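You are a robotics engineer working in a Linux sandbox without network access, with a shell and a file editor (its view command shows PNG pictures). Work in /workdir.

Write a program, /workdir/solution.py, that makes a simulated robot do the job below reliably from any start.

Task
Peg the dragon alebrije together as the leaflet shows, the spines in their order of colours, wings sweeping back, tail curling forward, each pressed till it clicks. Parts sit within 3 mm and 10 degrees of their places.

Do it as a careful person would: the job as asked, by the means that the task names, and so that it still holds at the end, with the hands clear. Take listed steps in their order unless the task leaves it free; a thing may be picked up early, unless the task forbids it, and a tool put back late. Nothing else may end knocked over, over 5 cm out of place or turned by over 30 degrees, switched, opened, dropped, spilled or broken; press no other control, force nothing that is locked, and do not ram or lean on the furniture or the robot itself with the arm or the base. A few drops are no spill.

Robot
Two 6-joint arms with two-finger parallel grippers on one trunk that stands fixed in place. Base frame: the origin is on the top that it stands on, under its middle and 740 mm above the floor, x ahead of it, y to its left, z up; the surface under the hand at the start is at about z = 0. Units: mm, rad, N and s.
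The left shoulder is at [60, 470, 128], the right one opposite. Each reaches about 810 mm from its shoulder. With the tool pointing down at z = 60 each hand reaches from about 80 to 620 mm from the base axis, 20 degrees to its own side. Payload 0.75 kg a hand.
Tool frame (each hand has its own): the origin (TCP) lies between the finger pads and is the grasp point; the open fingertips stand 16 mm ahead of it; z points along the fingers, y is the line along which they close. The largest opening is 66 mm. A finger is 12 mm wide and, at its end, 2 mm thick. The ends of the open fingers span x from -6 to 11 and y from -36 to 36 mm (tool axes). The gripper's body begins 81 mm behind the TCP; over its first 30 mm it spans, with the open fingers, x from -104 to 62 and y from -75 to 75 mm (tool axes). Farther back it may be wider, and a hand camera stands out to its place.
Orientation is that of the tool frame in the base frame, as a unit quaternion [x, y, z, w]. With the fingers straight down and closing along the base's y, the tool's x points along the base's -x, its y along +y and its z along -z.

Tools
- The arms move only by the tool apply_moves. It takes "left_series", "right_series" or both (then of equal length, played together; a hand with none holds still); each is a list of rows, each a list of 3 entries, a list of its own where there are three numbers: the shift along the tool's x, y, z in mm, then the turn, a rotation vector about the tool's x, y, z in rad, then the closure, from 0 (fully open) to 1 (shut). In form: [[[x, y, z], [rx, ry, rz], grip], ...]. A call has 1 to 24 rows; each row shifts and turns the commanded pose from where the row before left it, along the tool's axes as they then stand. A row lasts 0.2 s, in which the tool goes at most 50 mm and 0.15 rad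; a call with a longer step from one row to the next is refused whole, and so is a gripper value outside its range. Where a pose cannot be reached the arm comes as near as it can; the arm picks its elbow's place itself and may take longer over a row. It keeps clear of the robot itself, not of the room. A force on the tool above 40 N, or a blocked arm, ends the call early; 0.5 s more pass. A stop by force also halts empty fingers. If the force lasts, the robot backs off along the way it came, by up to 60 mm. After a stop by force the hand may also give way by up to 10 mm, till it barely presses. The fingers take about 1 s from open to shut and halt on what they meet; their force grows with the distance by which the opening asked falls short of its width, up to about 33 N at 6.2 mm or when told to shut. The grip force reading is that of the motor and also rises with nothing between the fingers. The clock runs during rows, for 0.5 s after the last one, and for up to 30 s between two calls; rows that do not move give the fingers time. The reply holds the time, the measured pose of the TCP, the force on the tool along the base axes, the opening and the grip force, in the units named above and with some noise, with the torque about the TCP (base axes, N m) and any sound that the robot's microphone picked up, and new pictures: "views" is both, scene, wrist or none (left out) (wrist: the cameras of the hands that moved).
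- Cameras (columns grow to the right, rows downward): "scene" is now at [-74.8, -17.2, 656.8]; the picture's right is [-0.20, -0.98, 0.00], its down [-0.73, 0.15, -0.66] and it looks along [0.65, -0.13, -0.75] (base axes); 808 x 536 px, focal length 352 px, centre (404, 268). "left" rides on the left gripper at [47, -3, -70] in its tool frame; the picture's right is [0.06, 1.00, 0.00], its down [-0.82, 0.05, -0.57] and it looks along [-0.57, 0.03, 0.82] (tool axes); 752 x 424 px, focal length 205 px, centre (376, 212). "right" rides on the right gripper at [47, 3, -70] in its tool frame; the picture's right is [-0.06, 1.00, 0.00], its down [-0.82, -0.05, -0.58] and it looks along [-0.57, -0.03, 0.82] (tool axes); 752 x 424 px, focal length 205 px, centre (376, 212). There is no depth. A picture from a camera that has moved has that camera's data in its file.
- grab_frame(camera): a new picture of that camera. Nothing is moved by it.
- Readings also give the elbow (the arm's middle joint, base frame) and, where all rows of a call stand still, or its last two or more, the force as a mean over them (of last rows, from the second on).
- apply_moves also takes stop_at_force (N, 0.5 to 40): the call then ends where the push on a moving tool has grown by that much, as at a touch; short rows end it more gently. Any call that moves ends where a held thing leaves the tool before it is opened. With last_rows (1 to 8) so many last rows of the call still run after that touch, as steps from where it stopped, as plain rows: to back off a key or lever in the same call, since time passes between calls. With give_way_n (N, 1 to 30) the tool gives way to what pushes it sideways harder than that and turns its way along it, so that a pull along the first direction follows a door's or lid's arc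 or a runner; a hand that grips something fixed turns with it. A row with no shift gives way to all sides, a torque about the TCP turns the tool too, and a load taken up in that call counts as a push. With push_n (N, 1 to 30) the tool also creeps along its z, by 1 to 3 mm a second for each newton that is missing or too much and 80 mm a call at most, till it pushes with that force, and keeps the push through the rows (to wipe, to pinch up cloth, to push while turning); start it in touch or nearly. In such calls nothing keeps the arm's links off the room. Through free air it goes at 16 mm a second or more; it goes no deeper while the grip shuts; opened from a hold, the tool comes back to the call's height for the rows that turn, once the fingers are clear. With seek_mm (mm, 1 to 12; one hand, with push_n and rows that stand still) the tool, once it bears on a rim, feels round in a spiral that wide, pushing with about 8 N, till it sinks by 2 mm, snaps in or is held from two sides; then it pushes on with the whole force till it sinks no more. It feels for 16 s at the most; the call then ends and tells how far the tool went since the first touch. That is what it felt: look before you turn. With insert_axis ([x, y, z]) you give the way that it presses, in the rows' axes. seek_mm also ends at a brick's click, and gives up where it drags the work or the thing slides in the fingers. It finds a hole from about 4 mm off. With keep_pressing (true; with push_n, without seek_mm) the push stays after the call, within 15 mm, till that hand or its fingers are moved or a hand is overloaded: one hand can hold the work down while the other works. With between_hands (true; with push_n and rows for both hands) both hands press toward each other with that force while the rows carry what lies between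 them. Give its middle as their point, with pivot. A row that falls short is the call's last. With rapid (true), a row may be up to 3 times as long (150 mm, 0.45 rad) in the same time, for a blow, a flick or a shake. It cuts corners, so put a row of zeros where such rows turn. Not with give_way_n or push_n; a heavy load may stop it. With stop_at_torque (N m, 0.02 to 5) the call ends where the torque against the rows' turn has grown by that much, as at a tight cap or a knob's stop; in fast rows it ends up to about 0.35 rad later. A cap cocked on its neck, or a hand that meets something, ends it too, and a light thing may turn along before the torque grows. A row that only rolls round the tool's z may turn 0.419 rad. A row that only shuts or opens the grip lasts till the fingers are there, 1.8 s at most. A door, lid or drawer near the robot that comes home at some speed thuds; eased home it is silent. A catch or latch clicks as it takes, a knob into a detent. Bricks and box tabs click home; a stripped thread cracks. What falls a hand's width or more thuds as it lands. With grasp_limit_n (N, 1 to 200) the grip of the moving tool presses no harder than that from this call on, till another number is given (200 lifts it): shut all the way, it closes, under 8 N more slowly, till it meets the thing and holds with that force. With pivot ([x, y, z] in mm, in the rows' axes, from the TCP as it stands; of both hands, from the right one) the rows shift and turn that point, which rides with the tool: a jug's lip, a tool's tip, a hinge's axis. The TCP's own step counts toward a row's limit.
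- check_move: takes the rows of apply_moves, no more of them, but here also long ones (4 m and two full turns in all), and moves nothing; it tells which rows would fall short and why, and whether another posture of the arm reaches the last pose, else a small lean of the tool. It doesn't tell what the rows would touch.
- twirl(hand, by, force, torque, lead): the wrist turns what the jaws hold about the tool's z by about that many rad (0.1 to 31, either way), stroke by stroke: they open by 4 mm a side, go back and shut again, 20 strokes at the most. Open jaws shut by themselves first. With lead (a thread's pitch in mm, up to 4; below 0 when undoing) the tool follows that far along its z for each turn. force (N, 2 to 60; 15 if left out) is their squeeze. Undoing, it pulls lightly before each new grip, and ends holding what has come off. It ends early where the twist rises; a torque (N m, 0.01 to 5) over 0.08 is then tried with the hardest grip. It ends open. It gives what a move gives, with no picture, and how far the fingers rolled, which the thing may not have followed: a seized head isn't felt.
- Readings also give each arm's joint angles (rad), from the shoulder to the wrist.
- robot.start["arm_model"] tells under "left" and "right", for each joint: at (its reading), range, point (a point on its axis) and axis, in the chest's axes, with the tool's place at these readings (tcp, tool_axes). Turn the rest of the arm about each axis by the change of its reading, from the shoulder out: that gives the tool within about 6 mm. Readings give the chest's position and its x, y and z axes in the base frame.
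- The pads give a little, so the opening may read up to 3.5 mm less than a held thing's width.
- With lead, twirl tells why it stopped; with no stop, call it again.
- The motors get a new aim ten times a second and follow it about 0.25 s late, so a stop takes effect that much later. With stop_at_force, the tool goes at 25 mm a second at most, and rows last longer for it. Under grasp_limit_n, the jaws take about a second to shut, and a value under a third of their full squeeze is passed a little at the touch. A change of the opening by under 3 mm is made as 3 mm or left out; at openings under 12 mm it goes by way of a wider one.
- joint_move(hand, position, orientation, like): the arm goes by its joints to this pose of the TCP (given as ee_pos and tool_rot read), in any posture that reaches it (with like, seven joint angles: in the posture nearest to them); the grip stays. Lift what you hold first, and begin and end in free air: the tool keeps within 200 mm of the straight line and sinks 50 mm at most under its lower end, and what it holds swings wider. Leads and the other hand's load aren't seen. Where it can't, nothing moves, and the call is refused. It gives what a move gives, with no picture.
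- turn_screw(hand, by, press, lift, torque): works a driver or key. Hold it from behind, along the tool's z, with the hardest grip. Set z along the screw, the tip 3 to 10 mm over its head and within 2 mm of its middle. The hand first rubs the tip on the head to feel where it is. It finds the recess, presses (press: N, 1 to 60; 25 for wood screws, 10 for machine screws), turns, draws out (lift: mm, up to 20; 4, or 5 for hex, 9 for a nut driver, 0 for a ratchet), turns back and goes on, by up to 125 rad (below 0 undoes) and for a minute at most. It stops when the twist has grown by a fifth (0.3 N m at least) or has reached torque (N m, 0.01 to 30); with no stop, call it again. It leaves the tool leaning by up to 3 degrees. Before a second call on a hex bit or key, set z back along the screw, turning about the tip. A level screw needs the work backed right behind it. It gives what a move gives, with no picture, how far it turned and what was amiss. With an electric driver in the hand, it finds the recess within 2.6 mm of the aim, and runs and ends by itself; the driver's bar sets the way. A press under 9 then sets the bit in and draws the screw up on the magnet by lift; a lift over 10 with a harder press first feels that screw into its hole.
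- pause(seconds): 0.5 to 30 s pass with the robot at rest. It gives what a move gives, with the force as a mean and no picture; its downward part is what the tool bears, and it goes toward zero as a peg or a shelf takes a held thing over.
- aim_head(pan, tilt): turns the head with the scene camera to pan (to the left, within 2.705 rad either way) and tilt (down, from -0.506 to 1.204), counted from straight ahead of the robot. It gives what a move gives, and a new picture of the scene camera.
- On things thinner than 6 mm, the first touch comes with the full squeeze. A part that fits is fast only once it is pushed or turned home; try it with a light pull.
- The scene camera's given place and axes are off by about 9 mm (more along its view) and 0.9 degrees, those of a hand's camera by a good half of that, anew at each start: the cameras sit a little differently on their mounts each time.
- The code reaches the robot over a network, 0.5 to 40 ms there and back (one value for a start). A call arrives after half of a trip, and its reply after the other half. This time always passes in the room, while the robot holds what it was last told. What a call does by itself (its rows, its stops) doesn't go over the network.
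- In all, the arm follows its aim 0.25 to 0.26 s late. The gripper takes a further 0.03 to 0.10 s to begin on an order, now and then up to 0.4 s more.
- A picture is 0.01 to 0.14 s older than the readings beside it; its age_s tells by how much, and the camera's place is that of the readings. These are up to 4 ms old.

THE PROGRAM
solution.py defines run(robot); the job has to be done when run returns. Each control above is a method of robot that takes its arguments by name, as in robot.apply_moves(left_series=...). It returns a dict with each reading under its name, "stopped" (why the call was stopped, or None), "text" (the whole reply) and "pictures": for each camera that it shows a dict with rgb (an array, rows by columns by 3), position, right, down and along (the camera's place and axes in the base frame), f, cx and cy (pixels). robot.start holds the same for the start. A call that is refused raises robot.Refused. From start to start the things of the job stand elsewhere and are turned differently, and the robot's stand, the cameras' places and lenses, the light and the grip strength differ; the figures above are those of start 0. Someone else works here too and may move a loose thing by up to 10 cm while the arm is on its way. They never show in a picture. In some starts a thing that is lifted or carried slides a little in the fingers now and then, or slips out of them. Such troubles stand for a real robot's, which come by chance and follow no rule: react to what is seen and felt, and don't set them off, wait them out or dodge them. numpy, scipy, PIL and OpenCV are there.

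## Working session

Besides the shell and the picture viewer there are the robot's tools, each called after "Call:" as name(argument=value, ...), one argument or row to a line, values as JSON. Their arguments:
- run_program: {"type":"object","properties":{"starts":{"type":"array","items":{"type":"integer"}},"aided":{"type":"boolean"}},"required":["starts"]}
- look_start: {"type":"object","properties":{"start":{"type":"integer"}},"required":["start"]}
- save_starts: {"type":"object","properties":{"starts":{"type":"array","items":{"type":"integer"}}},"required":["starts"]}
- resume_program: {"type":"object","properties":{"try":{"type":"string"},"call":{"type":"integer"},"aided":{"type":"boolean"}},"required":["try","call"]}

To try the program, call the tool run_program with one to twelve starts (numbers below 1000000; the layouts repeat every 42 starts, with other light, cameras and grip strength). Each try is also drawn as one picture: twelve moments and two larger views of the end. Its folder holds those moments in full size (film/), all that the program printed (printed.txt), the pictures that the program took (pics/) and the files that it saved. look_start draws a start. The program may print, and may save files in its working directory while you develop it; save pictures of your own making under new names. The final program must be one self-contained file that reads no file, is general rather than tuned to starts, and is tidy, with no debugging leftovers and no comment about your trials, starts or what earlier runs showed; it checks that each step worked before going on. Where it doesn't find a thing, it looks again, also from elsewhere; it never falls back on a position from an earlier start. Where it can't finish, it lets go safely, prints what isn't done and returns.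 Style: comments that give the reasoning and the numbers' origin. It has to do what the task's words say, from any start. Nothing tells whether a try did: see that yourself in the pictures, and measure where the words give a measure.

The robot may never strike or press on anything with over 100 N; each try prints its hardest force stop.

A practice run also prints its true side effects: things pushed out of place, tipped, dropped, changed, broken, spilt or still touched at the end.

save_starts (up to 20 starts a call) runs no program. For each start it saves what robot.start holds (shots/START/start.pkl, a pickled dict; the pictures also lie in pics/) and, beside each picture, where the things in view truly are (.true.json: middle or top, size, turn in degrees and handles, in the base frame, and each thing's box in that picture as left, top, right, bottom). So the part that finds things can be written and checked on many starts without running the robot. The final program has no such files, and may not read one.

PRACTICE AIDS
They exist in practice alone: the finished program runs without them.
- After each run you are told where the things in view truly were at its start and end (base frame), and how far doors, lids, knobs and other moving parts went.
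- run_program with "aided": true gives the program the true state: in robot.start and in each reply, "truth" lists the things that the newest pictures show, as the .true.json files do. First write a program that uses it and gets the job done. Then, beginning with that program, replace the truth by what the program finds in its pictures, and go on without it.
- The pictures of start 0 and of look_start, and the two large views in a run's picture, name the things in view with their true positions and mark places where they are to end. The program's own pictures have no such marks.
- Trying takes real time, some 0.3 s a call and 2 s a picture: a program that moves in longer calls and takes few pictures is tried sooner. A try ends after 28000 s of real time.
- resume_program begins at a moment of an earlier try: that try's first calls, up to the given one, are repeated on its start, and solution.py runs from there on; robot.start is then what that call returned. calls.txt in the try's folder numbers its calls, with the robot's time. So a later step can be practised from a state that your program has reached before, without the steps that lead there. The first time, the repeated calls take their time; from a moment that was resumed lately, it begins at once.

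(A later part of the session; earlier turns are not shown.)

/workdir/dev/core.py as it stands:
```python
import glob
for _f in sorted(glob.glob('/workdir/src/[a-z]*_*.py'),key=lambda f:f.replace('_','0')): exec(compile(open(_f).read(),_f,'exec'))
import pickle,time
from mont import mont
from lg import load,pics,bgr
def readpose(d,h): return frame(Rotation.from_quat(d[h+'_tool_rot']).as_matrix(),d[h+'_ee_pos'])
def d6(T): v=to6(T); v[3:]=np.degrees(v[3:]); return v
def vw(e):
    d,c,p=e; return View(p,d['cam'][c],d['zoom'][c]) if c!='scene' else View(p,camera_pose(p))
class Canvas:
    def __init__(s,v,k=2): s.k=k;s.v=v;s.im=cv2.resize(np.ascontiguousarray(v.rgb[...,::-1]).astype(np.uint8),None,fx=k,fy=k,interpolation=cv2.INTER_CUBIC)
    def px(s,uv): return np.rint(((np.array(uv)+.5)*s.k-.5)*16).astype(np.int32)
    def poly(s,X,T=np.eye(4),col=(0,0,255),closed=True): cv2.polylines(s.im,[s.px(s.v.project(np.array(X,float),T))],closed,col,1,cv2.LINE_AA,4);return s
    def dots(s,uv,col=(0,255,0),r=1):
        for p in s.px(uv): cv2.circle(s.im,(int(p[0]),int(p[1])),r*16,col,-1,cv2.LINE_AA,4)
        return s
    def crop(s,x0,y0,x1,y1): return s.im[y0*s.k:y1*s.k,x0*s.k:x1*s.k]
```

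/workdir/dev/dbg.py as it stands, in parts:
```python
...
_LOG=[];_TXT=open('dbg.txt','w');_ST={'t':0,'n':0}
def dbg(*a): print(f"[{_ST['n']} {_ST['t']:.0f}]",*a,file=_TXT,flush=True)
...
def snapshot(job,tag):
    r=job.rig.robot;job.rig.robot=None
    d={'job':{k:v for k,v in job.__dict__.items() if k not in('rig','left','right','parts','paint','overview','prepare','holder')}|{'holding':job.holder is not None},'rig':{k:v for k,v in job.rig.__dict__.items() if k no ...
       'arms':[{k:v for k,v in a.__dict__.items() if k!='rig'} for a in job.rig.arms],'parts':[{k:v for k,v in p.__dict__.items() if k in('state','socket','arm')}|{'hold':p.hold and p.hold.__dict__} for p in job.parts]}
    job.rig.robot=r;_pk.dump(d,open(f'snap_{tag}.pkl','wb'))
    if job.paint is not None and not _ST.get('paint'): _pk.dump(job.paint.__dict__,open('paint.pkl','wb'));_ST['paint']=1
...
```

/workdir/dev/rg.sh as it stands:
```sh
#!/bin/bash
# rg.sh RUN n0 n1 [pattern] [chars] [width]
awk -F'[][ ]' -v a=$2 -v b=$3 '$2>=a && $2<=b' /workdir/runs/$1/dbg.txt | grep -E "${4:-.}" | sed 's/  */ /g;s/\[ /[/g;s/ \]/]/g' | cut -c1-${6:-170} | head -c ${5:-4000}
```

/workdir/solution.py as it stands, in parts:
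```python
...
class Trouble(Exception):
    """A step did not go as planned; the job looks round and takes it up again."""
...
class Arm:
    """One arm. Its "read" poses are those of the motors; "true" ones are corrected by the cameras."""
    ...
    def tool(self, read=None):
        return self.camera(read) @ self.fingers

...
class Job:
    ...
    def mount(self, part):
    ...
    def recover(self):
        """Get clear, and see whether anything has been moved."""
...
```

Call:
run_program(
  starts=[1063,1064,1065,1066,1067,1068,1069,1070,1071,1072,1073,1074],
  aided=false,
)

```text
start 1063: the program ran to its end; ended at 837 s after 584 calls; force stops 0; side effects: none; picture: runs/092_start1063/film.png
truly, at the start (base frame, mm): dragon body middle [276.0, 20.0, 62.0], turned -145.0 degrees; red spine middle [371.0, 367.0, 28.0], turned -104.0 degrees; orange spine middle [306.0, 357.0, 31.0], turned -104.0 degrees; yellow spine middle [347.0, 270.0, 34.0], turned -104.0 degrees; green spine middle [283.0, 260.0, 35.0], turned -104.0 degrees; blue spine middle [318.0, 406.0, 34.0], turned -104.0 degrees; purple spine middle [359.0, 318.0, 31.0], turned -104.0 degrees; pink spine middle [294.0, 308.0, 28.0], turned -104.0 degrees; white horn middle [229.0, -349.0, 34.0], turned -55.0 degrees; yellow ear middle [172.0, -267.0, 39.0], turned -55.0 degrees; orange wing middle [223.0, -271.0, 56.0], turned -55.0 degrees; white horn middle [257.0, -390.0, 34.0], turned -55.0 degrees; yellow ear middle [201.0, -308.0, 39.0], turned -55.0 degrees; orange wing middle [256.0, -248.0, 56.0], turned -55.0 degrees; green tail middle [306.0, -347.0, 63.0], turned -55.0 degrees; leaflet middle [564.0, 115.0, 133.0], turned -91.0 degrees
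truly, at the end (base frame, mm): dragon body middle [268.0, -51.0, 62.0], turned 163.0 degrees; red spine middle [303.0, -62.0, 96.0], turned 163.0 degrees; orange spine middle [280.0, -55.0, 101.0], turned 163.0 degrees; yellow spine middle [257.0, -48.0, 104.0], turned 163.0 degrees; green spine middle [233.0, -41.0, 105.0], turned 163.0 degrees; blue spine middle [210.0, -34.0, 103.0], turned 163.0 degrees; purple spine middle [186.0, -27.0, 99.0], turned 163.0 degrees; pink spine middle [163.0, -20.0, 94.0], turned 163.0 degrees; white horn middle [380.0, -99.0, 137.0], turned 165.0 degrees; yellow ear middle [344.0, -95.0, 145.0], turned 163.0 degrees; orange wing middle [260.0, -19.0, 125.0], turned 163.0 degrees; white horn middle [388.0, -73.0, 137.0], turned 162.0 degrees; yellow ear middle [355.0, -57.0, 145.0], turned 163.0 degrees; orange wing middle [243.0, -74.0, 125.0], turned 163.0 degrees; green tail middle [119.0, -7.0, 124.0], turned 163.0 degrees; spine drying board middle [333.0, 324.0, 9.0], turned -104.0 degrees
All parts have clicked home.

start 1064: the program ran to its end; ended at 838 s after 568 calls; force stops 0; side effects: none; picture: runs/092_start1064/film.png
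truly, at the start (base frame, mm): dragon body middle [305.0, -84.0, 62.0], turned 157.0 degrees; red spine middle [250.0, 279.0, 28.0], turned -93.0 degrees; orange spine middle [189.0, 257.0, 31.0], turned -93.0 degrees; yellow spine middle [245.0, 179.0, 34.0], turned -93.0 degrees; green spine middle [183.0, 157.0, 35.0], turned -93.0 degrees; blue spine middle [191.0, 307.0, 34.0], turned -93.0 degrees; purple spine middle [247.0, 229.0, 31.0], turned -93.0 degrees; pink spine middle [186.0, 207.0, 28.0], turned -93.0 degrees; white horn middle [335.0, -446.0, 34.0], turned -118.0 degrees; yellow ear middle [382.0, -357.0, 39.0], turned -118.0 degrees; orange wing middle [402.0, -405.0, 56.0], turned -118.0 degrees; white horn middle [311.0, -490.0, 34.0], turned -118.0 degrees; yellow ear middle [358.0, -401.0, 39.0], turned -118.0 degrees; orange wing middle [437.0, -423.0, 56.0], turned -118.0 degrees; green tail middle [372.0, -513.0, 63.0], turned -118.0 degrees; spine drying board middle [217.0, 230.0, 9.0], turned -93.0 degrees
truly, at the end (base frame, mm): dragon body middle [228.0, -52.0, 62.0], turned 140.0 degrees; red spine middle [257.0, -76.0, 96.0], turned 140.0 degrees; orange spine middle [238.0, -60.0, 101.0], turned 140.0 degrees; yellow spine middle [219.0, -45.0, 104.0], turned 140.0 degrees; green spine middle [201.0, -29.0, 105.0], turned 140.0 degrees; blue spine middle [182.0, -13.0, 103.0], turned 140.0 degrees; purple spine middle [163.0, 3.0, 99.0], turned 140.0 degrees; pink spine middle [144.0, 18.0, 94.0], turned 140.0 degrees; white horn middle [312.0, -140.0, 137.0], turned 138.0 degrees; yellow ear middle [281.0, -122.0, 145.0], turned 140.0 degrees; orange wing middle [234.0, -19.0, 125.0], turned 140.0 degrees; white horn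 middle [330.0, -120.0, 137.0], turned 144.0 degrees; yellow ear middle [306.0, -92.0, 145.0], turned 140.0 degrees; orange wing middle [197.0, -64.0, 125.0], turned 140.0 degrees; green tail middle [109.0, 48.0, 124.0], turned 140.0 degrees; wing drying board middle [384.0, -439.0, 9.0], turned -118.0 degrees
All parts have clicked home.

start 1065: the program ran to its end; ended at 847 s after 616 calls; force stops 0; side effects: none; picture: runs/092_start1065/film.png
truly, at the start (base frame, mm): dragon body middle [174.0, -52.0, 62.0], turned 106.0 degrees; red spine middle [291.0, 293.0, 28.0], turned -109.0 degrees; orange spine middle [226.0, 289.0, 31.0], turned -109.0 degrees; yellow spine middle [259.0, 199.0, 34.0], turned -109.0 degrees; green spine middle [194.0, 194.0, 35.0], turned -109.0 degrees; blue spine middle [242.0, 336.0, 34.0], turned -109.0 degrees; purple spine middle [275.0, 246.0, 31.0], turned -109.0 degrees; pink spine middle [210.0, 241.0, 28.0], turned -109.0 degrees; white horn middle [293.0, -418.0, 34.0], turned -93.0 degrees; yellow ear middle [299.0, -318.0, 39.0], turned -93.0 degrees; orange wing middle [337.0, -352.0, 56.0], turned -93.0 degrees; white horn middle [290.0, -468.0, 34.0], turned -93.0 degrees; yellow ear middle [296.0, -368.0, 39.0], turned -93.0 degrees; orange wing middle [377.0, -355.0, 56.0], turned -93.0 degrees; green tail middle [355.0, -464.0, 63.0], turned -93.0 degrees; leaflet middle [479.0, -39.0, 133.0], turned -86.0 degrees
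truly, at the end (base frame, mm): dragon body middle [203.0, -101.0, 62.0], turned 117.0 degrees; red spine middle [220.0, -134.0, 96.0], turned 117.0 degrees; orange spine middle [209.0, -112.0, 101.0], turned 117.0 degrees; yellow spine middle [197.0, -90.0, 104.0], turned 117.0 degrees; green spine middle [186.0, -69.0, 105.0], turned 117.0 degrees; blue spine middle [175.0, -47.0, 103.0], turned 118.0 degrees; purple spine middle [164.0, -25.0, 99.0], turned 117.0 degrees; pink spine middle [152.0, -3.0, 94.0], turned 118.0 degrees; white horn middle [247.0, -215.0, 137.0], turned 118.0 degrees; yellow ear middle [224.0, -186.0, 145.0], turned 117.0 degrees; orange wing middle [221.0, -72.0, 125.0], turned 117.0 degrees; white horn middle [271.0, -202.0, 137.0], turned 116.0 degrees; yellow ear middle [260.0, -167.0, 145.0], turned 117.0 degrees; orange wing middle [169.0, -99.0, 125.0], turned 117.0 degrees; green tail middle [131.0, 37.0, 124.0], turned 117.0 degrees; wing drying board middle [327.0, -392.0, 9.0], turned -93.0 degrees
All parts have clicked home.

start 1066: the program ran to its end; ended at 882 s after 605 calls; force stops 0; side effects: none; picture: runs/092_start1066/film.png
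truly, at the start (base frame, mm): dragon body middle [251.0, 11.0, 62.0], turned -160.0 degrees; red spine middle [291.0, 376.0, 28.0], turned -66.0 degrees; orange spine middle [246.0, 328.0, 31.0], turned -66.0 degrees; yellow spine middle [332.0, 285.0, 34.0], turned -66.0 degrees; green spine middle [287.0, 237.0, 35.0], turned -66.0 degrees; blue spine middle [226.0, 374.0, 34.0], turned -66.0 degrees; purple spine middle [311.0, 330.0, 31.0], turned -66.0 degrees; pink spine middle [267.0, 283.0, 28.0], turned -66.0 degrees; white horn middle [320.0, -391.0, 34.0], turned -111.0 degrees; yellow ear middle [356.0, -298.0, 39.0], turned -111.0 degrees; orange wing middle [382.0, -342.0, 56.0], turned -111.0 degrees; white horn middle [303.0, -438.0, 34.0], turned -111.0 degrees; yellow ear middle [338.0, -345.0, 39.0], turned -111.0 degrees; orange wing middle [419.0, -356.0, 56.0], turned -111.0 degrees; green tail middle [366.0, -454.0, 63.0], turned -111.0 degrees; leaflet middle [556.0, 3.0, 133.0], turned -85.0 degrees
truly, at the end (base frame, mm): dragon body middle [222.0, -63.0, 62.0], turned -178.0 degrees; red spine middle [260.0, -61.0, 96.0], turned -178.0 degrees; orange spine middle [235.0, -62.0, 101.0], turned -178.0 degrees; yellow spine middle [211.0, -63.0, 104.0], turned -178.0 degrees; green spine middle [186.0, -64.0, 105.0], turned -178.0 degrees; blue spine middle [162.0, -65.0, 103.0], turned -178.0 degrees; purple spine middle [137.0, -66.0, 99.0], turned -178.0 degrees; pink spine middle [113.0, -67.0, 94.0], turned -178.0 degrees; white horn middle [344.0, -71.0, 137.0], turned -174.0 degrees; yellow ear middle [308.0, -79.0, 145.0], turned -178.0 degrees; orange wing middle [204.0, -35.0, 125.0], turned -178.0 degrees; white horn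 middle [343.0, -44.0, 137.0], turned -173.0 degrees; yellow ear middle [307.0, -39.0, 145.0], turned -177.0 degrees; orange wing middle [207.0, -92.0, 125.0], turned -178.0 degrees; green tail middle [67.0, -69.0, 124.0], turned -177.0 degrees; wing drying board middle [360.0, -380.0, 9.0], turned -110.0 degrees
All parts have clicked home.

start 1067: the program ran to its end; ended at 859 s after 595 calls; force stops 0; side effects: none; picture: runs/092_start1067/film.png
truly, at the start (base frame, mm): dragon body middle [304.0, 37.0, 62.0], turned -134.0 degrees; red spine middle [364.0, 423.0, 28.0], turned -105.0 degrees; orange spine middle [299.0, 414.0, 31.0], turned -105.0 degrees; yellow spine middle [338.0, 326.0, 34.0], turned -105.0 degrees; green spine middle [274.0, 317.0, 35.0], turned -105.0 degrees; blue spine middle [312.0, 462.0, 34.0], turned -105.0 degrees; purple spine middle [351.0, 374.0, 31.0], turned -105.0 degrees; pink spine middle [287.0, 365.0, 28.0], turned -105.0 degrees; white horn middle [242.0, -344.0, 34.0], turned -96.0 degrees; yellow ear middle [252.0, -244.0, 39.0], turned -96.0 degrees; orange wing middle [288.0, -280.0, 56.0], turned -96.0 degrees; white horn middle [237.0, -393.0, 34.0], turned -96.0 degrees; yellow ear middle [247.0, -294.0, 39.0], turned -96.0 degrees; orange wing middle [328.0, -284.0, 56.0], turned -96.0 degrees; green tail middle [302.0, -392.0, 63.0], turned -96.0 degrees; wing drying board middle [279.0, -322.0, 9.0], turned -96.0 degrees
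truly, at the end (base frame, mm): dragon body middle [262.0, -44.0, 62.0], turned 156.0 degrees; red spine middle [296.0, -60.0, 96.0], turned 156.0 degrees; orange spine middle [274.0, -50.0, 101.0], turned 156.0 degrees; yellow spine middle [252.0, -40.0, 104.0], turned 156.0 degrees; green spine middle [229.0, -29.0, 105.0], turned 156.0 degrees; blue spine middle [207.0, -19.0, 103.0], turned 155.0 degrees; purple spine middle [185.0, -9.0, 99.0], turned 156.0 degrees; pink spine middle [162.0, 1.0, 94.0], turned 156.0 degrees; white horn middle [367.0, -107.0, 137.0], turned 156.0 degrees; yellow ear middle [332.0, -98.0, 145.0], turned 156.0 degrees; orange wing middle [259.0, -11.0, 125.0], turned 156.0 degrees; white horn middle [378.0, -82.0, 137.0], turned 158.0 degrees; yellow ear middle [348.0, -61.0, 145.0], turned 156.0 degrees; orange wing middle [235.0, -64.0, 125.0], turned 156.0 degrees; green tail middle [121.0, 20.0, 124.0], turned 156.0 degrees; spine drying board middle [325.0, 380.0, 9.0], turned -104.0 degrees
All parts have clicked home.

start 1068: the program ran to its end; ended at 866 s after 586 calls; force stops 0; side effects: none; picture: runs/092_start1068/film.png
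truly, at the start (base frame, mm): dragon body middle [259.0, 49.0, 62.0], turned 155.0 degrees; red spine middle [355.0, 375.0, 28.0], turned -113.0 degrees; orange spine middle [290.0, 375.0, 31.0], turned -113.0 degrees; yellow spine middle [316.0, 283.0, 34.0], turned -113.0 degrees; green spine middle [251.0, 283.0, 35.0], turned -113.0 degrees; blue spine middle [309.0, 421.0, 34.0], turned -113.0 degrees; purple spine middle [336.0, 329.0, 31.0], turned -113.0 degrees; pink spine middle [271.0, 329.0, 28.0], turned -113.0 degrees; white horn middle [233.0, -312.0, 34.0], turned -120.0 degrees; yellow ear middle [283.0, -225.0, 39.0], turned -120.0 degrees; orange wing middle [301.0, -273.0, 56.0], turned -120.0 degrees; white horn middle [208.0, -355.0, 34.0], turned -120.0 degrees; yellow ear middle [258.0, -269.0, 39.0], turned -120.0 degrees; orange wing middle [336.0, -293.0, 56.0], turned -120.0 degrees; green tail middle [269.0, -381.0, 63.0], turned -120.0 degrees; spine drying board middle [308.0, 341.0, 9.0], turned -113.0 degrees
truly, at the end (base frame, mm): dragon body middle [305.0, -107.0, 62.0], turned 144.0 degrees; red spine middle [336.0, -129.0, 96.0], turned 144.0 degrees; orange spine middle [316.0, -115.0, 101.0], turned 144.0 degrees; yellow spine middle [296.0, -101.0, 104.0], turned 145.0 degrees; green spine middle [276.0, -86.0, 105.0], turned 145.0 degrees; blue spine middle [256.0, -72.0, 103.0], turned 145.0 degrees; purple spine middle [236.0, -58.0, 99.0], turned 144.0 degrees; pink spine middle [216.0, -44.0, 94.0], turned 144.0 degrees; white horn middle [396.0, -189.0, 137.0], turned 144.0 degrees; yellow ear middle [363.0, -173.0, 145.0], turned 144.0 degrees; orange wing middle [309.0, -74.0, 125.0], turned 144.0 degrees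; white horn middle [412.0, -167.0, 137.0], turned 149.0 degrees; yellow ear middle [386.0, -141.0, 145.0], turned 144.0 degrees; orange wing middle [275.0, -121.0, 125.0], turned 144.0 degrees; green tail middle [179.0, -17.0, 124.0], turned 144.0 degrees; spine drying board middle [314.0, 339.0, 9.0], turned -112.0 degrees
All parts have clicked home.

start 1069: the program ran to its end; ended at 832 s after 597 calls; force stops 0; side effects: none; picture: runs/092_start1069/film.png
truly, at the start (base frame, mm): dragon body middle [272.0, 45.0, 62.0], turned 23.0 degrees; red spine middle [397.0, 427.0, 28.0], turned -100.0 degrees; orange spine middle [334.0, 413.0, 31.0], turned -100.0 degrees; yellow spine middle [380.0, 328.0, 34.0], turned -100.0 degrees; green spine middle [316.0, 314.0, 35.0], turned -100.0 degrees; blue spine middle [342.0, 462.0, 34.0], turned -100.0 degrees; purple spine middle [389.0, 378.0, 31.0], turned -100.0 degrees; pink spine middle [325.0, 363.0, 28.0], turned -100.0 degrees; white horn middle [229.0, -379.0, 34.0], turned -96.0 degrees; yellow ear middle [239.0, -280.0, 39.0], turned -96.0 degrees; orange wing middle [276.0, -316.0, 56.0], turned -96.0 degrees; white horn middle [223.0, -429.0, 34.0], turned -96.0 degrees; yellow ear middle [234.0, -330.0, 39.0], turned -96.0 degrees; orange wing middle [315.0, -321.0, 56.0], turned -96.0 degrees; green tail middle [289.0, -428.0, 63.0], turned -96.0 degrees; spine drying board middle [359.0, 383.0, 9.0], turned -100.0 degrees
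truly, at the end (base frame, mm): dragon body middle [131.0, -103.0, 62.0], turned 57.0 degrees; red spine middle [111.0, -135.0, 96.0], turned 57.0 degrees; orange spine middle [124.0, -114.0, 101.0], turned 57.0 degrees; yellow spine middle [137.0, -94.0, 104.0], turned 57.0 degrees; green spine middle [151.0, -73.0, 105.0], turned 57.0 degrees; blue spine middle [164.0, -52.0, 103.0], turned 57.0 degrees; purple spine middle [177.0, -32.0, 99.0], turned 57.0 degrees; pink spine middle [191.0, -11.0, 94.0], turned 57.0 degrees; white horn middle [54.0, -198.0, 137.0], turned 56.0 degrees; yellow ear middle [68.0, -164.0, 145.0], turned 57.0 degrees; orange wing middle [165.0, -105.0, 125.0], turned 57.0 degrees; white horn middle [76.0, -213.0, 137.0], turned 56.0 degrees; yellow ear middle [102.0, -186.0, 145.0], turned 57.0 degrees; orange wing middle [116.0, -74.0, 125.0], turned 57.0 degrees; green tail middle [215.0, 27.0, 124.0], turned 57.0 degrees; spine drying board middle [365.0, 382.0, 9.0], turned -100.0 degrees
All parts have clicked home.

start 1070: the program ran to its end; ended at 798 s after 567 calls; force stops 0; side effects: none; picture: runs/092_start1070/film.png
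truly, at the start (base frame, mm): dragon body middle [252.0, -147.0, 62.0], turned -18.0 degrees; red spine middle [225.0, 245.0, 28.0], turned -79.0 degrees; orange spine middle [171.0, 209.0, 31.0], turned -79.0 degrees; yellow spine middle [244.0, 147.0, 34.0], turned -79.0 degrees; green spine middle [189.0, 111.0, 35.0], turned -79.0 degrees; blue spine middle [161.0, 258.0, 34.0], turned -79.0 degrees; purple spine middle [234.0, 196.0, 31.0], turned -79.0 degrees; pink spine middle [180.0, 160.0, 28.0], turned -79.0 degrees; white horn middle [323.0, -466.0, 34.0], turned -79.0 degrees; yellow ear middle [303.0, -368.0, 39.0], turned -79.0 degrees; orange wing middle [348.0, -392.0, 56.0], turned -79.0 degrees; white horn middle [333.0, -515.0, 34.0], turned -79.0 degrees; yellow ear middle [313.0, -417.0, 39.0], turned -79.0 degrees; orange wing middle [388.0, -384.0, 56.0], turned -79.0 degrees; green tail middle [395.0, -495.0, 63.0], turned -79.0 degrees; wing drying board middle [352.0, -435.0, 9.0], turned -79.0 degrees
truly, at the end (base frame, mm): dragon body middle [198.0, -57.0, 62.0], turned 11.0 degrees; red spine middle [161.0, -64.0, 96.0], turned 10.0 degrees; orange spine middle [185.0, -59.0, 101.0], turned 10.0 degrees; yellow spine middle [209.0, -55.0, 104.0], turned 11.0 degrees; green spine middle [233.0, -50.0, 105.0], turned 11.0 degrees; blue spine middle [257.0, -45.0, 103.0], turned 11.0 degrees; purple spine middle [282.0, -41.0, 99.0], turned 11.0 degrees; pink spine middle [306.0, -36.0, 94.0], turned 11.0 degrees; white horn middle [76.0, -66.0, 137.0], turned 12.0 degrees; yellow ear middle [110.0, -53.0, 145.0], turned 11.0 degrees; orange wing middle [220.0, -82.0, 125.0], turned 10.0 degrees; white horn middle [81.0, -93.0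, 137.0], turned 11.0 degrees; yellow ear middle [118.0, -93.0, 145.0], turned 11.0 degrees; orange wing middle [209.0, -25.0, 125.0], turned 11.0 degrees; green tail middle [350.0, -28.0, 124.0], turned 10.0 degrees; wing drying board middle [354.0, -431.0, 9.0], turned -78.0 degrees
All parts have clicked home.

start 1071: the program ran to its end; ended at 844 s after 568 calls; force stops 0; side effects: none; picture: runs/092_start1071/film.png
truly, at the start (base frame, mm): dragon body middle [228.0, 88.0, 62.0], turned -131.0 degrees; red spine middle [322.0, 463.0, 28.0], turned -90.0 degrees; orange spine middle [262.0, 438.0, 31.0], turned -90.0 degrees; yellow spine middle [322.0, 363.0, 34.0], turned -90.0 degrees; green spine middle [261.0, 338.0, 35.0], turned -90.0 degrees; blue spine middle [262.0, 488.0, 34.0], turned -90.0 degrees; purple spine middle [322.0, 413.0, 31.0], turned -90.0 degrees; pink spine middle [262.0, 388.0, 28.0], turned -90.0 degrees; white horn middle [369.0, -312.0, 34.0], turned -69.0 degrees; yellow ear middle [333.0, -219.0, 39.0], turned -69.0 degrees; orange wing middle [382.0, -234.0, 56.0], turned -69.0 degrees; white horn middle [387.0, -359.0, 34.0], turned -69.0 degrees; yellow ear middle [351.0, -265.0, 39.0], turned -69.0 degrees; orange wing middle [419.0, -220.0, 56.0], turned -69.0 degrees; green tail middle [445.0, -328.0, 63.0], turned -69.0 degrees; spine drying board middle [292.0, 413.0, 9.0], turned -90.0 degrees
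truly, at the end (base frame, mm): dragon body middle [242.0, -67.0, 62.0], turned 179.0 degrees; red spine middle [280.0, -68.0, 96.0], turned 180.0 degrees; orange spine middle [255.0, -67.0, 101.0], turned 179.0 degrees; yellow spine middle [231.0, -67.0, 104.0], turned 179.0 degrees; green spine middle [206.0, -67.0, 105.0], turned 179.0 degrees; blue spine middle [182.0, -67.0, 103.0], turned 179.0 degrees; purple spine middle [157.0, -66.0, 99.0], turned 179.0 degrees; pink spine middle [133.0, -66.0, 94.0], turned 179.0 degrees; white horn middle [364.0, -82.0, 137.0], turned 178.0 degrees; yellow ear middle [328.0, -88.0, 145.0], turned 179.0 degrees; orange wing middle [226.0, -38.0, 125.0], turned 179.0 degrees; white horn middle [364.0, -55.0, 137.0], turned 179.0 degrees; yellow ear middle [328.0, -48.0, 145.0], turned 179.0 degrees; orange wing middle [225.0, -96.0, 125.0], turned 179.0 degrees; green tail middle [87.0, -66.0, 124.0], turned 179.0 degrees; spine drying board middle [294.0, 412.0, 9.0], turned -91.0 degrees
All parts have clicked home.

start 1072: the program ran to its end; ended at 937 s after 638 calls; force stops 0; side effects: none; picture: runs/092_start1072/film.png
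truly, at the start (base frame, mm): dragon body middle [238.0, 2.0, 62.0], turned -116.0 degrees; red spine middle [427.0, 376.0, 28.0], turned -100.0 degrees; orange spine middle [363.0, 362.0, 31.0], turned -100.0 degrees; yellow spine middle [410.0, 278.0, 34.0], turned -100.0 degrees; green spine middle [346.0, 264.0, 35.0], turned -100.0 degrees; blue spine middle [372.0, 411.0, 34.0], turned -100.0 degrees; purple spine middle [418.0, 327.0, 31.0], turned -100.0 degrees; pink spine middle [355.0, 313.0, 28.0], turned -100.0 degrees; white horn middle [282.0, -374.0, 34.0], turned -80.0 degrees; yellow ear middle [265.0, -276.0, 39.0], turned -80.0 degrees; orange wing middle [310.0, -301.0, 56.0], turned -80.0 degrees; white horn middle [291.0, -424.0, 34.0], turned -80.0 degrees; yellow ear middle [274.0, -325.0, 39.0], turned -80.0 degrees; orange wing middle [350.0, -294.0, 56.0], turned -80.0 degrees; green tail middle [353.0, -405.0, 63.0], turned -80.0 degrees; leaflet middle [535.0, -55.0, 133.0], turned -90.0 degrees
truly, at the end (base frame, mm): dragon body middle [234.0, -70.0, 62.0], turned -178.0 degrees; red spine middle [272.0, -69.0, 96.0], turned -178.0 degrees; orange spine middle [247.0, -70.0, 101.0], turned -178.0 degrees; yellow spine middle [223.0, -71.0, 104.0], turned -178.0 degrees; green spine middle [198.0, -71.0, 105.0], turned -178.0 degrees; blue spine middle [174.0, -72.0, 103.0], turned -178.0 degrees; purple spine middle [149.0, -72.0, 99.0], turned -178.0 degrees; pink spine middle [125.0, -73.0, 94.0], turned -178.0 degrees; white horn middle [356.0, -80.0, 137.0], turned -176.0 degrees; yellow ear middle [320.0, -88.0, 145.0], turned -178.0 degrees; orange wing middle [217.0, -42.0, 125.0], turned -179.0 degrees; white horn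 middle [355.0, -54.0, 137.0], turned -170.0 degrees; yellow ear middle [319.0, -48.0, 145.0], turned -178.0 degrees; orange wing middle [218.0, -99.0, 125.0], turned -179.0 degrees; green tail middle [79.0, -75.0, 124.0], turned -177.0 degrees; wing drying board middle [315.0, -341.0, 9.0], turned -80.0 degrees
All parts have clicked home.

start 1073: the program ran to its end; ended at 796 s after 549 calls; force stops 0; side effects: none; picture: runs/092_start1073/film.png
truly, at the start (base frame, mm): dragon body middle [261.0, -41.0, 62.0], turned 36.0 degrees; red spine middle [330.0, 297.0, 28.0], turned -123.0 degrees; orange spine middle [266.0, 309.0, 31.0], turned -123.0 degrees; yellow spine middle [276.0, 213.0, 34.0], turned -123.0 degrees; green spine middle [212.0, 225.0, 35.0], turned -123.0 degrees; blue spine middle [294.0, 350.0, 34.0], turned -123.0 degrees; purple spine middle [303.0, 255.0, 31.0], turned -123.0 degrees; pink spine middle [239.0, 267.0, 28.0], turned -123.0 degrees; white horn middle [370.0, -418.0, 34.0], turned -70.0 degrees; yellow ear middle [335.0, -324.0, 39.0], turned -70.0 degrees; orange wing middle [384.0, -340.0, 56.0], turned -70.0 degrees; white horn middle [387.0, -465.0, 34.0], turned -70.0 degrees; yellow ear middle [353.0, -371.0, 39.0], turned -70.0 degrees; orange wing middle [422.0, -327.0, 56.0], turned -70.0 degrees; green tail middle [446.0, -435.0, 63.0], turned -70.0 degrees; wing drying board middle [394.0, -382.0, 9.0], turned -70.0 degrees
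truly, at the end (base frame, mm): dragon body middle [149.0, -103.0, 62.0], turned 48.0 degrees; red spine middle [124.0, -131.0, 96.0], turned 47.0 degrees; orange spine middle [141.0, -113.0, 101.0], turned 48.0 degrees; yellow spine middle [157.0, -95.0, 104.0], turned 48.0 degrees; green spine middle [174.0, -77.0, 105.0], turned 48.0 degrees; blue spine middle [190.0, -59.0, 103.0], turned 48.0 degrees; purple spine middle [207.0, -41.0, 99.0], turned 48.0 degrees; pink spine middle [223.0, -23.0, 94.0], turned 49.0 degrees; white horn middle [58.0, -184.0, 137.0], turned 47.0 degrees; yellow ear middle [77.0, -153.0, 145.0], turned 48.0 degrees; orange wing middle [182.0, -111.0, 125.0], turned 48.0 degrees; white horn middle [77.0, -202.0, 137.0], turned 48.0 degrees; yellow ear middle [107.0, -180.0, 145.0], turned 48.0 degrees; orange wing middle [139.0, -72.0, 125.0], turned 48.0 degrees; green tail middle [254.0, 11.0, 124.0], turned 48.0 degrees; wing drying board middle [391.0, -382.0, 9.0], turned -69.0 degrees
All parts have clicked home.

start 1074: the program ran to its end; ended at 1013 s after 628 calls; force stops 8, the hardest at 40 N; side effects: none; picture: runs/092_start1074/film.png
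truly, at the start (base frame, mm): dragon body middle [220.0, -119.0, 62.0], turned 123.0 degrees; red spine middle [278.0, 292.0, 28.0], turned -85.0 degrees; orange spine middle [220.0, 262.0, 31.0], turned -85.0 degrees; yellow spine middle [287.0, 193.0, 34.0], turned -85.0 degrees; green spine middle [229.0, 162.0, 35.0], turned -85.0 degrees; blue spine middle [216.0, 312.0, 34.0], turned -85.0 degrees; purple spine middle [282.0, 242.0, 31.0], turned -85.0 degrees; pink spine middle [225.0, 212.0, 28.0], turned -85.0 degrees; white horn middle [310.0, -462.0, 34.0], turned -94.0 degrees; yellow ear middle [318.0, -363.0, 39.0], turned -94.0 degrees; orange wing middle [355.0, -398.0, 56.0], turned -94.0 degrees; white horn middle [307.0, -512.0, 34.0], turned -94.0 degrees; yellow ear middle [314.0, -413.0, 39.0], turned -94.0 degrees; orange wing middle [395.0, -401.0, 56.0], turned -94.0 degrees; green tail middle [372.0, -509.0, 63.0], turned -94.0 degrees; wing drying board middle [347.0, -440.0, 9.0], turned -94.0 degrees
truly, at the end (base frame, mm): dragon body middle [147.0, -132.0, 62.0], turned 87.0 degrees; red spine middle [145.0, -170.0, 96.0], turned 87.0 degrees; orange spine middle [146.0, -145.0, 101.0], turned 87.0 degrees; yellow spine middle [147.0, -121.0, 104.0], turned 87.0 degrees; green spine middle [149.0, -96.0, 105.0], turned 87.0 degrees; blue spine middle [150.0, -72.0, 103.0], turned 86.0 degrees; purple spine middle [151.0, -47.0, 99.0], turned 87.0 degrees; pink spine middle [153.0, -23.0, 94.0], turned 87.0 degrees; white horn middle [127.0, -253.0, 137.0], turned 90.0 degrees; yellow ear middle [122.0, -217.0, 145.0], turned 87.0 degrees; orange wing middle [357.0, -395.0, 56.0], turned -94.0 degrees; white horn middle [154.0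, -254.0, 137.0], turned 86.0 degrees; yellow ear middle [162.0, -219.0, 145.0], turned 87.0 degrees; orange wing middle [397.0, -398.0, 56.0], turned -94.0 degrees; green tail middle [156.0, 22.0, 126.0], turned 86.0 degrees; wing drying board middle [349.0, -438.0, 9.0], turned -94.0 degrees
tail: the right arm was stopped (stopped in row 4 (right hand): the force on the tool passed its limit at 40 N (the readings are from after the stop); the commanded pose is now the measured one)
tail: the right arm was stopped (stopped in row 5 (right hand): the force on the tool passed its limit at 40 N (the readings are from after the stop); the commanded pose is now the measured one)
tail: the right arm was stopped (stopped in row 5 (right hand): the force on the tool passed its limit at 40 N (the readings are from after the stop); the commanded pose is now the measured one)
tail: the right arm was stopped (stopped in row 4 (right hand): the force on the tool passed its limit at 40 N (the readings are from after the stop); the commanded pose is now the measured one)
tail: the right arm was stopped (stopped in row 5 (right hand): the force on the tool passed its limit at 40 N (the readings are from after the stop); the commanded pose is now the measured one)
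tail: the right arm was stopped (stopped in row 5 (right hand): the force on the tool passed its limit at 40 N (the readings are from after the stop); the commanded pose is now the measured one)
tail: the right arm was stopped (stopped in row 5 (right hand): the force on the tool passed its limit at 40 N (the readings are from after the stop); the commanded pose is now the measured one)
tail: the right arm was stopped (stopped in row 5 (right hand): the force on the tool passed its limit at 40 N (the readings are from after the stop); the commanded pose is now the measured one)
Not done: tail, wing, wing
```

```bash
cd /workdir; ls runs/092_start1074; grep -n -i -E "push_n|stop" runs/092_start1074/calls.txt | tail -50 | cut -c1-260
```

```text
calls.txt
film
film.png
pics
printed.txt
solution.py
```

View /workdir/runs/092_start1074/film.png

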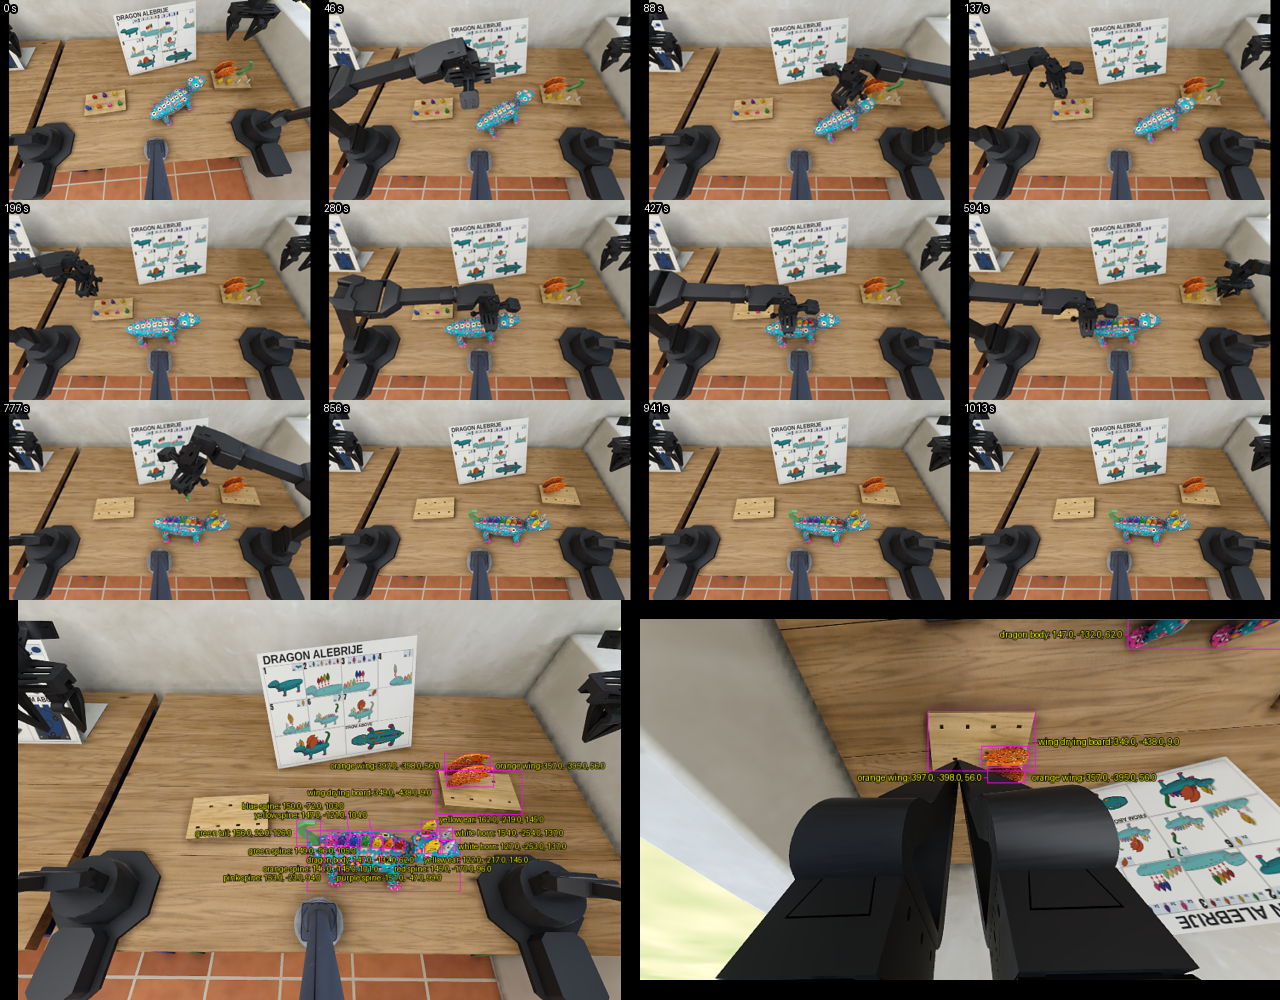

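```bash
cd /workdir && head -3 runs/092_start1074/calls.txt | cut -c1-300; awk '$1+0>=478 && $1+0<=560' runs/092_start1074/calls.txt | cut -c1-150 | head -c 7000
```

```text
1 1.0 s apply_moves
2 2.7 s apply_moves
3 3.8 s aim_head
478 768.5 s joint_move
479 769.2 s joint_move
480 770.8 s apply_moves
481 776.6 s apply_moves
482 779.0 s apply_moves
483 780.9 s apply_moves
484 781.7 s apply_moves
485 783.0 s joint_move
486 783.9 s joint_move
487 784.7 s joint_move
488 785.5 s joint_move
489 786.3 s joint_move
490 787.1 s joint_move
491 787.8 s joint_move
492 788.6 s joint_move
493 789.4 s joint_move
494 790.1 s joint_move
495 791.9 s apply_moves
496 793.6 s apply_moves
497 795.4 s apply_moves
498 797.1 s apply_moves
499 798.0 s joint_move
500 799.4 s apply_moves
501 800.1 s joint_move
502 801.0 s joint_move
503 802.9 s apply_moves
504 804.0 s apply_moves
505 805.2 s apply_moves
506 806.8 s apply_moves
507 807.6 s joint_move
508 808.5 s joint_move
509 809.3 s joint_move
510 810.2 s joint_move
511 811.0 s joint_move
512 811.9 s joint_move
513 812.7 s joint_move
514 813.6 s joint_move
515 814.5 s joint_move
516 815.3 s joint_move
517 816.2 s joint_move
518 817.0 s joint_move
519 818.8 s apply_moves
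520 820.5 s apply_moves
521 822.2 s apply_moves
522 824.0 s apply_moves
523 825.3 s apply_moves
524 829.9 s apply_moves
525 830.9 s aim_head
526 832.7 s apply_moves
527 837.3 s apply_moves
528 838.9 s apply_moves
529 839.7 s joint_move
530 840.6 s joint_move
531 841.4 s joint_move
532 842.3 s joint_move
533 844.0 s apply_moves
534 845.8 s apply_moves
535 847.5 s apply_moves
536 849.3 s apply_moves
537 850.7 s apply_moves
538 855.3 s apply_moves
539 856.3 s aim_head
540 858.1 s apply_moves
541 862.7 s apply_moves
542 864.3 s apply_moves
543 865.1 s joint_move
544 865.9 s joint_move
545 866.8 s joint_move
546 867.7 s joint_move
547 868.5 s joint_move
548 869.3 s joint_move
549 870.2 s joint_move
550 871.1 s joint_move
551 872.8 s apply_moves
552 874.5 s apply_moves
553 876.3 s apply_moves
554 878.0 s apply_moves
555 879.4 s apply_moves
556 884.2 s apply_moves
557 885.2 s aim_head
558 887.0 s apply_moves
559 891.6 s apply_moves
560 893.2 s apply_moves
```

```bash
cd /workdir && cat > dev/x5.py <<'E'
# stop after the first attempt on the tail; log truth after each press
_play=Arm.play
def _pl(self,rows,look=False,**o):
    if o.get('push_n') and not o.get('keep_pressing') and _ST.get('watch'):
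        try: return _play(self,rows,True,**o)
        finally: dbg('    truth',[(t['name'][:10],t['centre'],t['yaw'],t['tilt']) for t in _LOG[-1].get('truth',[]) if 'tail' in t['name'] or 'body' in t['name']],self.tool()[:3,3],self.force)
    return _play(self,rows,look,**o)
Arm.play=_pl
def _persist(self,part,_p=Job.persist):
    if part.name!='tail': return _p(self,part)
    _ST['watch']=1
    dbg('=====',part.name,part.state)
    try: self.mount(part)
    except Trouble as t: dbg('TROUBLE',t)
    self.recover();snapshot(self,'end');dbg('END')
    raise Trouble('stop')
Job.persist=_persist
E
cat dev/mk.sh; bash dev/mk.sh dev/x5.py; python -m py_compile solution.py
```

```text
#!/bin/bash
# mk.sh [exp.py] : debug build
cd /workdir; cat src/a_geom.py src/b_vision.py src/b2_survey.py src/c_rig.py src/d_room.py src/e_job.py "$@" dev/dbg.py > solution.py; python3 -m py_compile solution.py
```

Call:
run_program(
  starts=[1074],
  aided=true,
)

```text
start 1074: the program ran to its end; ended at 750 s after 499 calls; force stops 0; side effects: none; picture: runs/093_start1074/film.png
truly, at the start (base frame, mm): dragon body middle [220.0, -119.0, 62.0], turned 123.0 degrees; red spine middle [278.0, 292.0, 28.0], turned -85.0 degrees; orange spine middle [220.0, 262.0, 31.0], turned -85.0 degrees; yellow spine middle [287.0, 193.0, 34.0], turned -85.0 degrees; green spine middle [229.0, 162.0, 35.0], turned -85.0 degrees; blue spine middle [216.0, 312.0, 34.0], turned -85.0 degrees; purple spine middle [282.0, 242.0, 31.0], turned -85.0 degrees; pink spine middle [225.0, 212.0, 28.0], turned -85.0 degrees; white horn middle [310.0, -462.0, 34.0], turned -94.0 degrees; yellow ear middle [318.0, -363.0, 39.0], turned -94.0 degrees; orange wing middle [355.0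, -398.0, 56.0], turned -94.0 degrees; white horn middle [307.0, -512.0, 34.0], turned -94.0 degrees; yellow ear middle [314.0, -413.0, 39.0], turned -94.0 degrees; orange wing middle [395.0, -401.0, 56.0], turned -94.0 degrees; green tail middle [372.0, -509.0, 63.0], turned -94.0 degrees; wing drying board middle [347.0, -440.0, 9.0], turned -94.0 degrees
truly, at the end (base frame, mm): dragon body middle [180.0, -113.0, 62.0], turned 108.0 degrees; red spine middle [191.0, -148.0, 96.0], turned 107.0 degrees; orange spine middle [184.0, -125.0, 101.0], turned 108.0 degrees; yellow spine middle [176.0, -102.0, 104.0], turned 107.0 degrees; green spine middle [169.0, -78.0, 105.0], turned 107.0 degrees; blue spine middle [162.0, -55.0, 103.0], turned 108.0 degrees; purple spine middle [154.0, -32.0, 99.0], turned 107.0 degrees; pink spine middle [147.0, -8.0, 94.0], turned 107.0 degrees; white horn middle [204.0, -233.0, 137.0], turned 113.0 degrees; yellow ear middle [187.0, -200.0, 145.0], turned 108.0 degrees; orange wing middle [357.0, -396.0, 56.0], turned -93.0 degrees; white horn middle [230.0, -224.0, 137.0], turned 116.0 degrees; yellow ear middle [225.0, -188.0, 145.0], turned 108.0 degrees; orange wing middle [397.0, -399.0, 56.0], turned -93.0 degrees; green tail middle [133.0, 35.0, 124.0], turned 108.0 degrees; wing drying board middle [350.0, -439.0, 9.0], turned -93.0 degrees
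stop
Not done: wing, wing
```

```bash
cd /workdir && n=$(grep '===== tail' runs/093_start1074/dbg.txt | head -1 | sed 's/\[\([0-9]*\).*/\1/'); bash dev/rg.sh 093_start1074 $n 999 'held|PECK|press|truth|TROUBLE|=====|REPLY|closed|END' 4000 230; ls runs/093_start1074 | tr '\n' ' '; cat dev/ck.py | head -30; cat dev/r3.py dev/tp2.py
```

```text
[439 653] ===== tail board
[466 699] closed 11.0 [2.06 -0.68 4.74] [-0.6 0.4 1.33 0.05 0.3 0.09]
[470 703] held 0.98 [0. 0.] [-0. -0. 0.] 11.0
[472 712] held 0.94 [2.5 4.01] [-2.55 -1.94 4.01] 10.8
[474 714] held 0.95 [2.5 4.01] [-2.55 -1.94 4.01] 10.8
[486 724] PECK tail (0, 0) 1 [-3.68 1.62 3.4 2.93 2.5 5.84 1.8 7.23 2.3]
[487 726] truth [('dragon bod', [180.0, -112.0, 62.0], 108.0, 0), ('green tail', [134.0, 34.0, 126.0], 107.0, 3)] [143.55 32.58 119.46] [2.38 15.19 6.01]
[487 726] press 8 4.2 [2.38 15.19 6.01] 10.8
[488 728] truth [('dragon bod', [180.0, -112.0, 62.0], 108.0, 0), ('green tail', [134.0, 33.0, 126.0], 107.0, 4)] [143.61 31.58 119.03] [1.8 15.32 12.18]
[488 728] press 13 4.7 [1.8 15.32 12.18] 10.8
[489 730] truth [('dragon bod', [180.0, -112.0, 62.0], 108.0, 0), ('green tail', [134.0, 32.0, 126.0], 108.0, 4)] [143.71 31.09 118.74] [1.34 14.38 17.6]
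[489 730] press 18 5.0 [1.34 14.38 17.6] 10.8
[490 731] REPLY None ['heard: snap']
[490 731] truth [('dragon bod', [180.0, -112.0, 62.0], 108.0, 0), ('green tail', [134.0, 33.0, 125.0], 108.0, 3)] [143.81 31.27 118.43] [1.24 15.85 24.86]
[490 731] press 24 5.3 [1.24 15.85 24.86] 10.8
[499 750] END
calls.txt dbg.txt film film.png log.pkl paint.pkl pics printed.txt snap_112.pkl snap_142.pkl snap_179.pkl snap_210.pkl snap_245.pkl snap_26.pkl snap_276.pkl snap_330.pkl snap_371.pkl snap_405.pkl snap_439.pkl snap_81.pkl snap_end.pkl solution.py import sys,glob,re
for g in sys.argv[1:]:
  for f in sorted(glob.glob(f'/workdir/runs/{g}*/dbg.txt')):
    out=[];cur=None;snap=False;top=False;last=0
    for l in open(f):
        if '=====' in l: cur=l.split('=====')[1].split()[0][:2];top=False;last=0
        if 'heard: snap' in l: snap=True
        m=re.search(r'press (\d+) (\S+) \[\s*(\S+)\s+(\S+)\s+(\S+)\s*\]',l)
        if m:
            F=int(m[1])
            if F<last or (last and F==8): top=True
            last=F
            if snap: out.append(f"{cur}{F}{'T' if top else ''}");snap=False
    print(f.split('/')[-2],' '.join(out))
def run(robot):
    import glob,re
    for f in glob.glob('/workdir/runs/056_*/dbg.txt'):
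        folder=f.split('/')[-2]
        n,t=[int(x) for x in re.search(r'\[(\d+) (\d+)\] ===== ear',open(f).read()).groups()]
        d=_pk.load(open(f'/workdir/runs/{folder}/snap_{n}.pkl','rb'))
        if abs(t-robot.start['time'])<3 and np.abs(d['arms'][1]['read'][:3,3]-robot.start['right_ee_pos']).max()<6: break
    else: print('no match');return
    job=restore(robot,folder+'/',n)
    for a in job.rig.arms: a.take(robot.start)
    def pig(job,part):
        job.push(part,(6,),22);job.arm_for(part).rise(part.top[1]+30)
    Job.press_in_grip=pig
    for p in job.parts[9:]: job.persist(p)
    job.get_clear()
    job.recover()
    T=job.rig.place('dragon');job.locate(job.right,'dragon',T@shift(35,10));job.get_clear()
    print([p.state for p in job.parts[9:]])
from core import *
import sys
SH={'left':np.array([60,470.]),'right':np.array([60,-470.])}
mode=sys.argv[1]
for g in sys.argv[2:]:
  for f in sorted(glob.glob(f'/workdir/runs/{g}')):
    L=pickle.load(open(f+'/log.pkl','rb'));i=1
    while i<len(L):
        d=L[i]
        if 'push_n' in d['kw'] and 'keep_pressing' not in d['kw']:
            h=list(d['rows'])[0].split('_')[0];j=i
            while j+1<len(L) and 'push_n' in L[j+1]['kw']: j+=1
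            top=d[h+'_grip_width']<1
            if top==(mode=='top') and (top or j-i>2):
                p0=L[i-1]['tool'][h][:3,3];o=p0[:2]-SH[h];r=np.linalg.norm(o);o/=r;t=np.array([-o[1],o[0]])
                near=min((q for q in L[j]['truth'] if q['centre'][2]>85 and 'leaf' not in q['name']),key=lambda q:np.linalg.norm(np.array(q['centre'][:2])-p0[:2]),default=None)
                if near: print(f.split('/')[-1].replace('start',''),near['name'][-5:],round(r),'rad',[round(float((e['tool'][h][:2,3]-p0[:2])@o),1) for e in L[i:j+1]],'tan',round(float((L[j]['tool'][h][:2,3]-p0[:2])@t),1),'tilt',near['tilt'],'snap' in L[j]['text'])
            i=j
        i+=1
```

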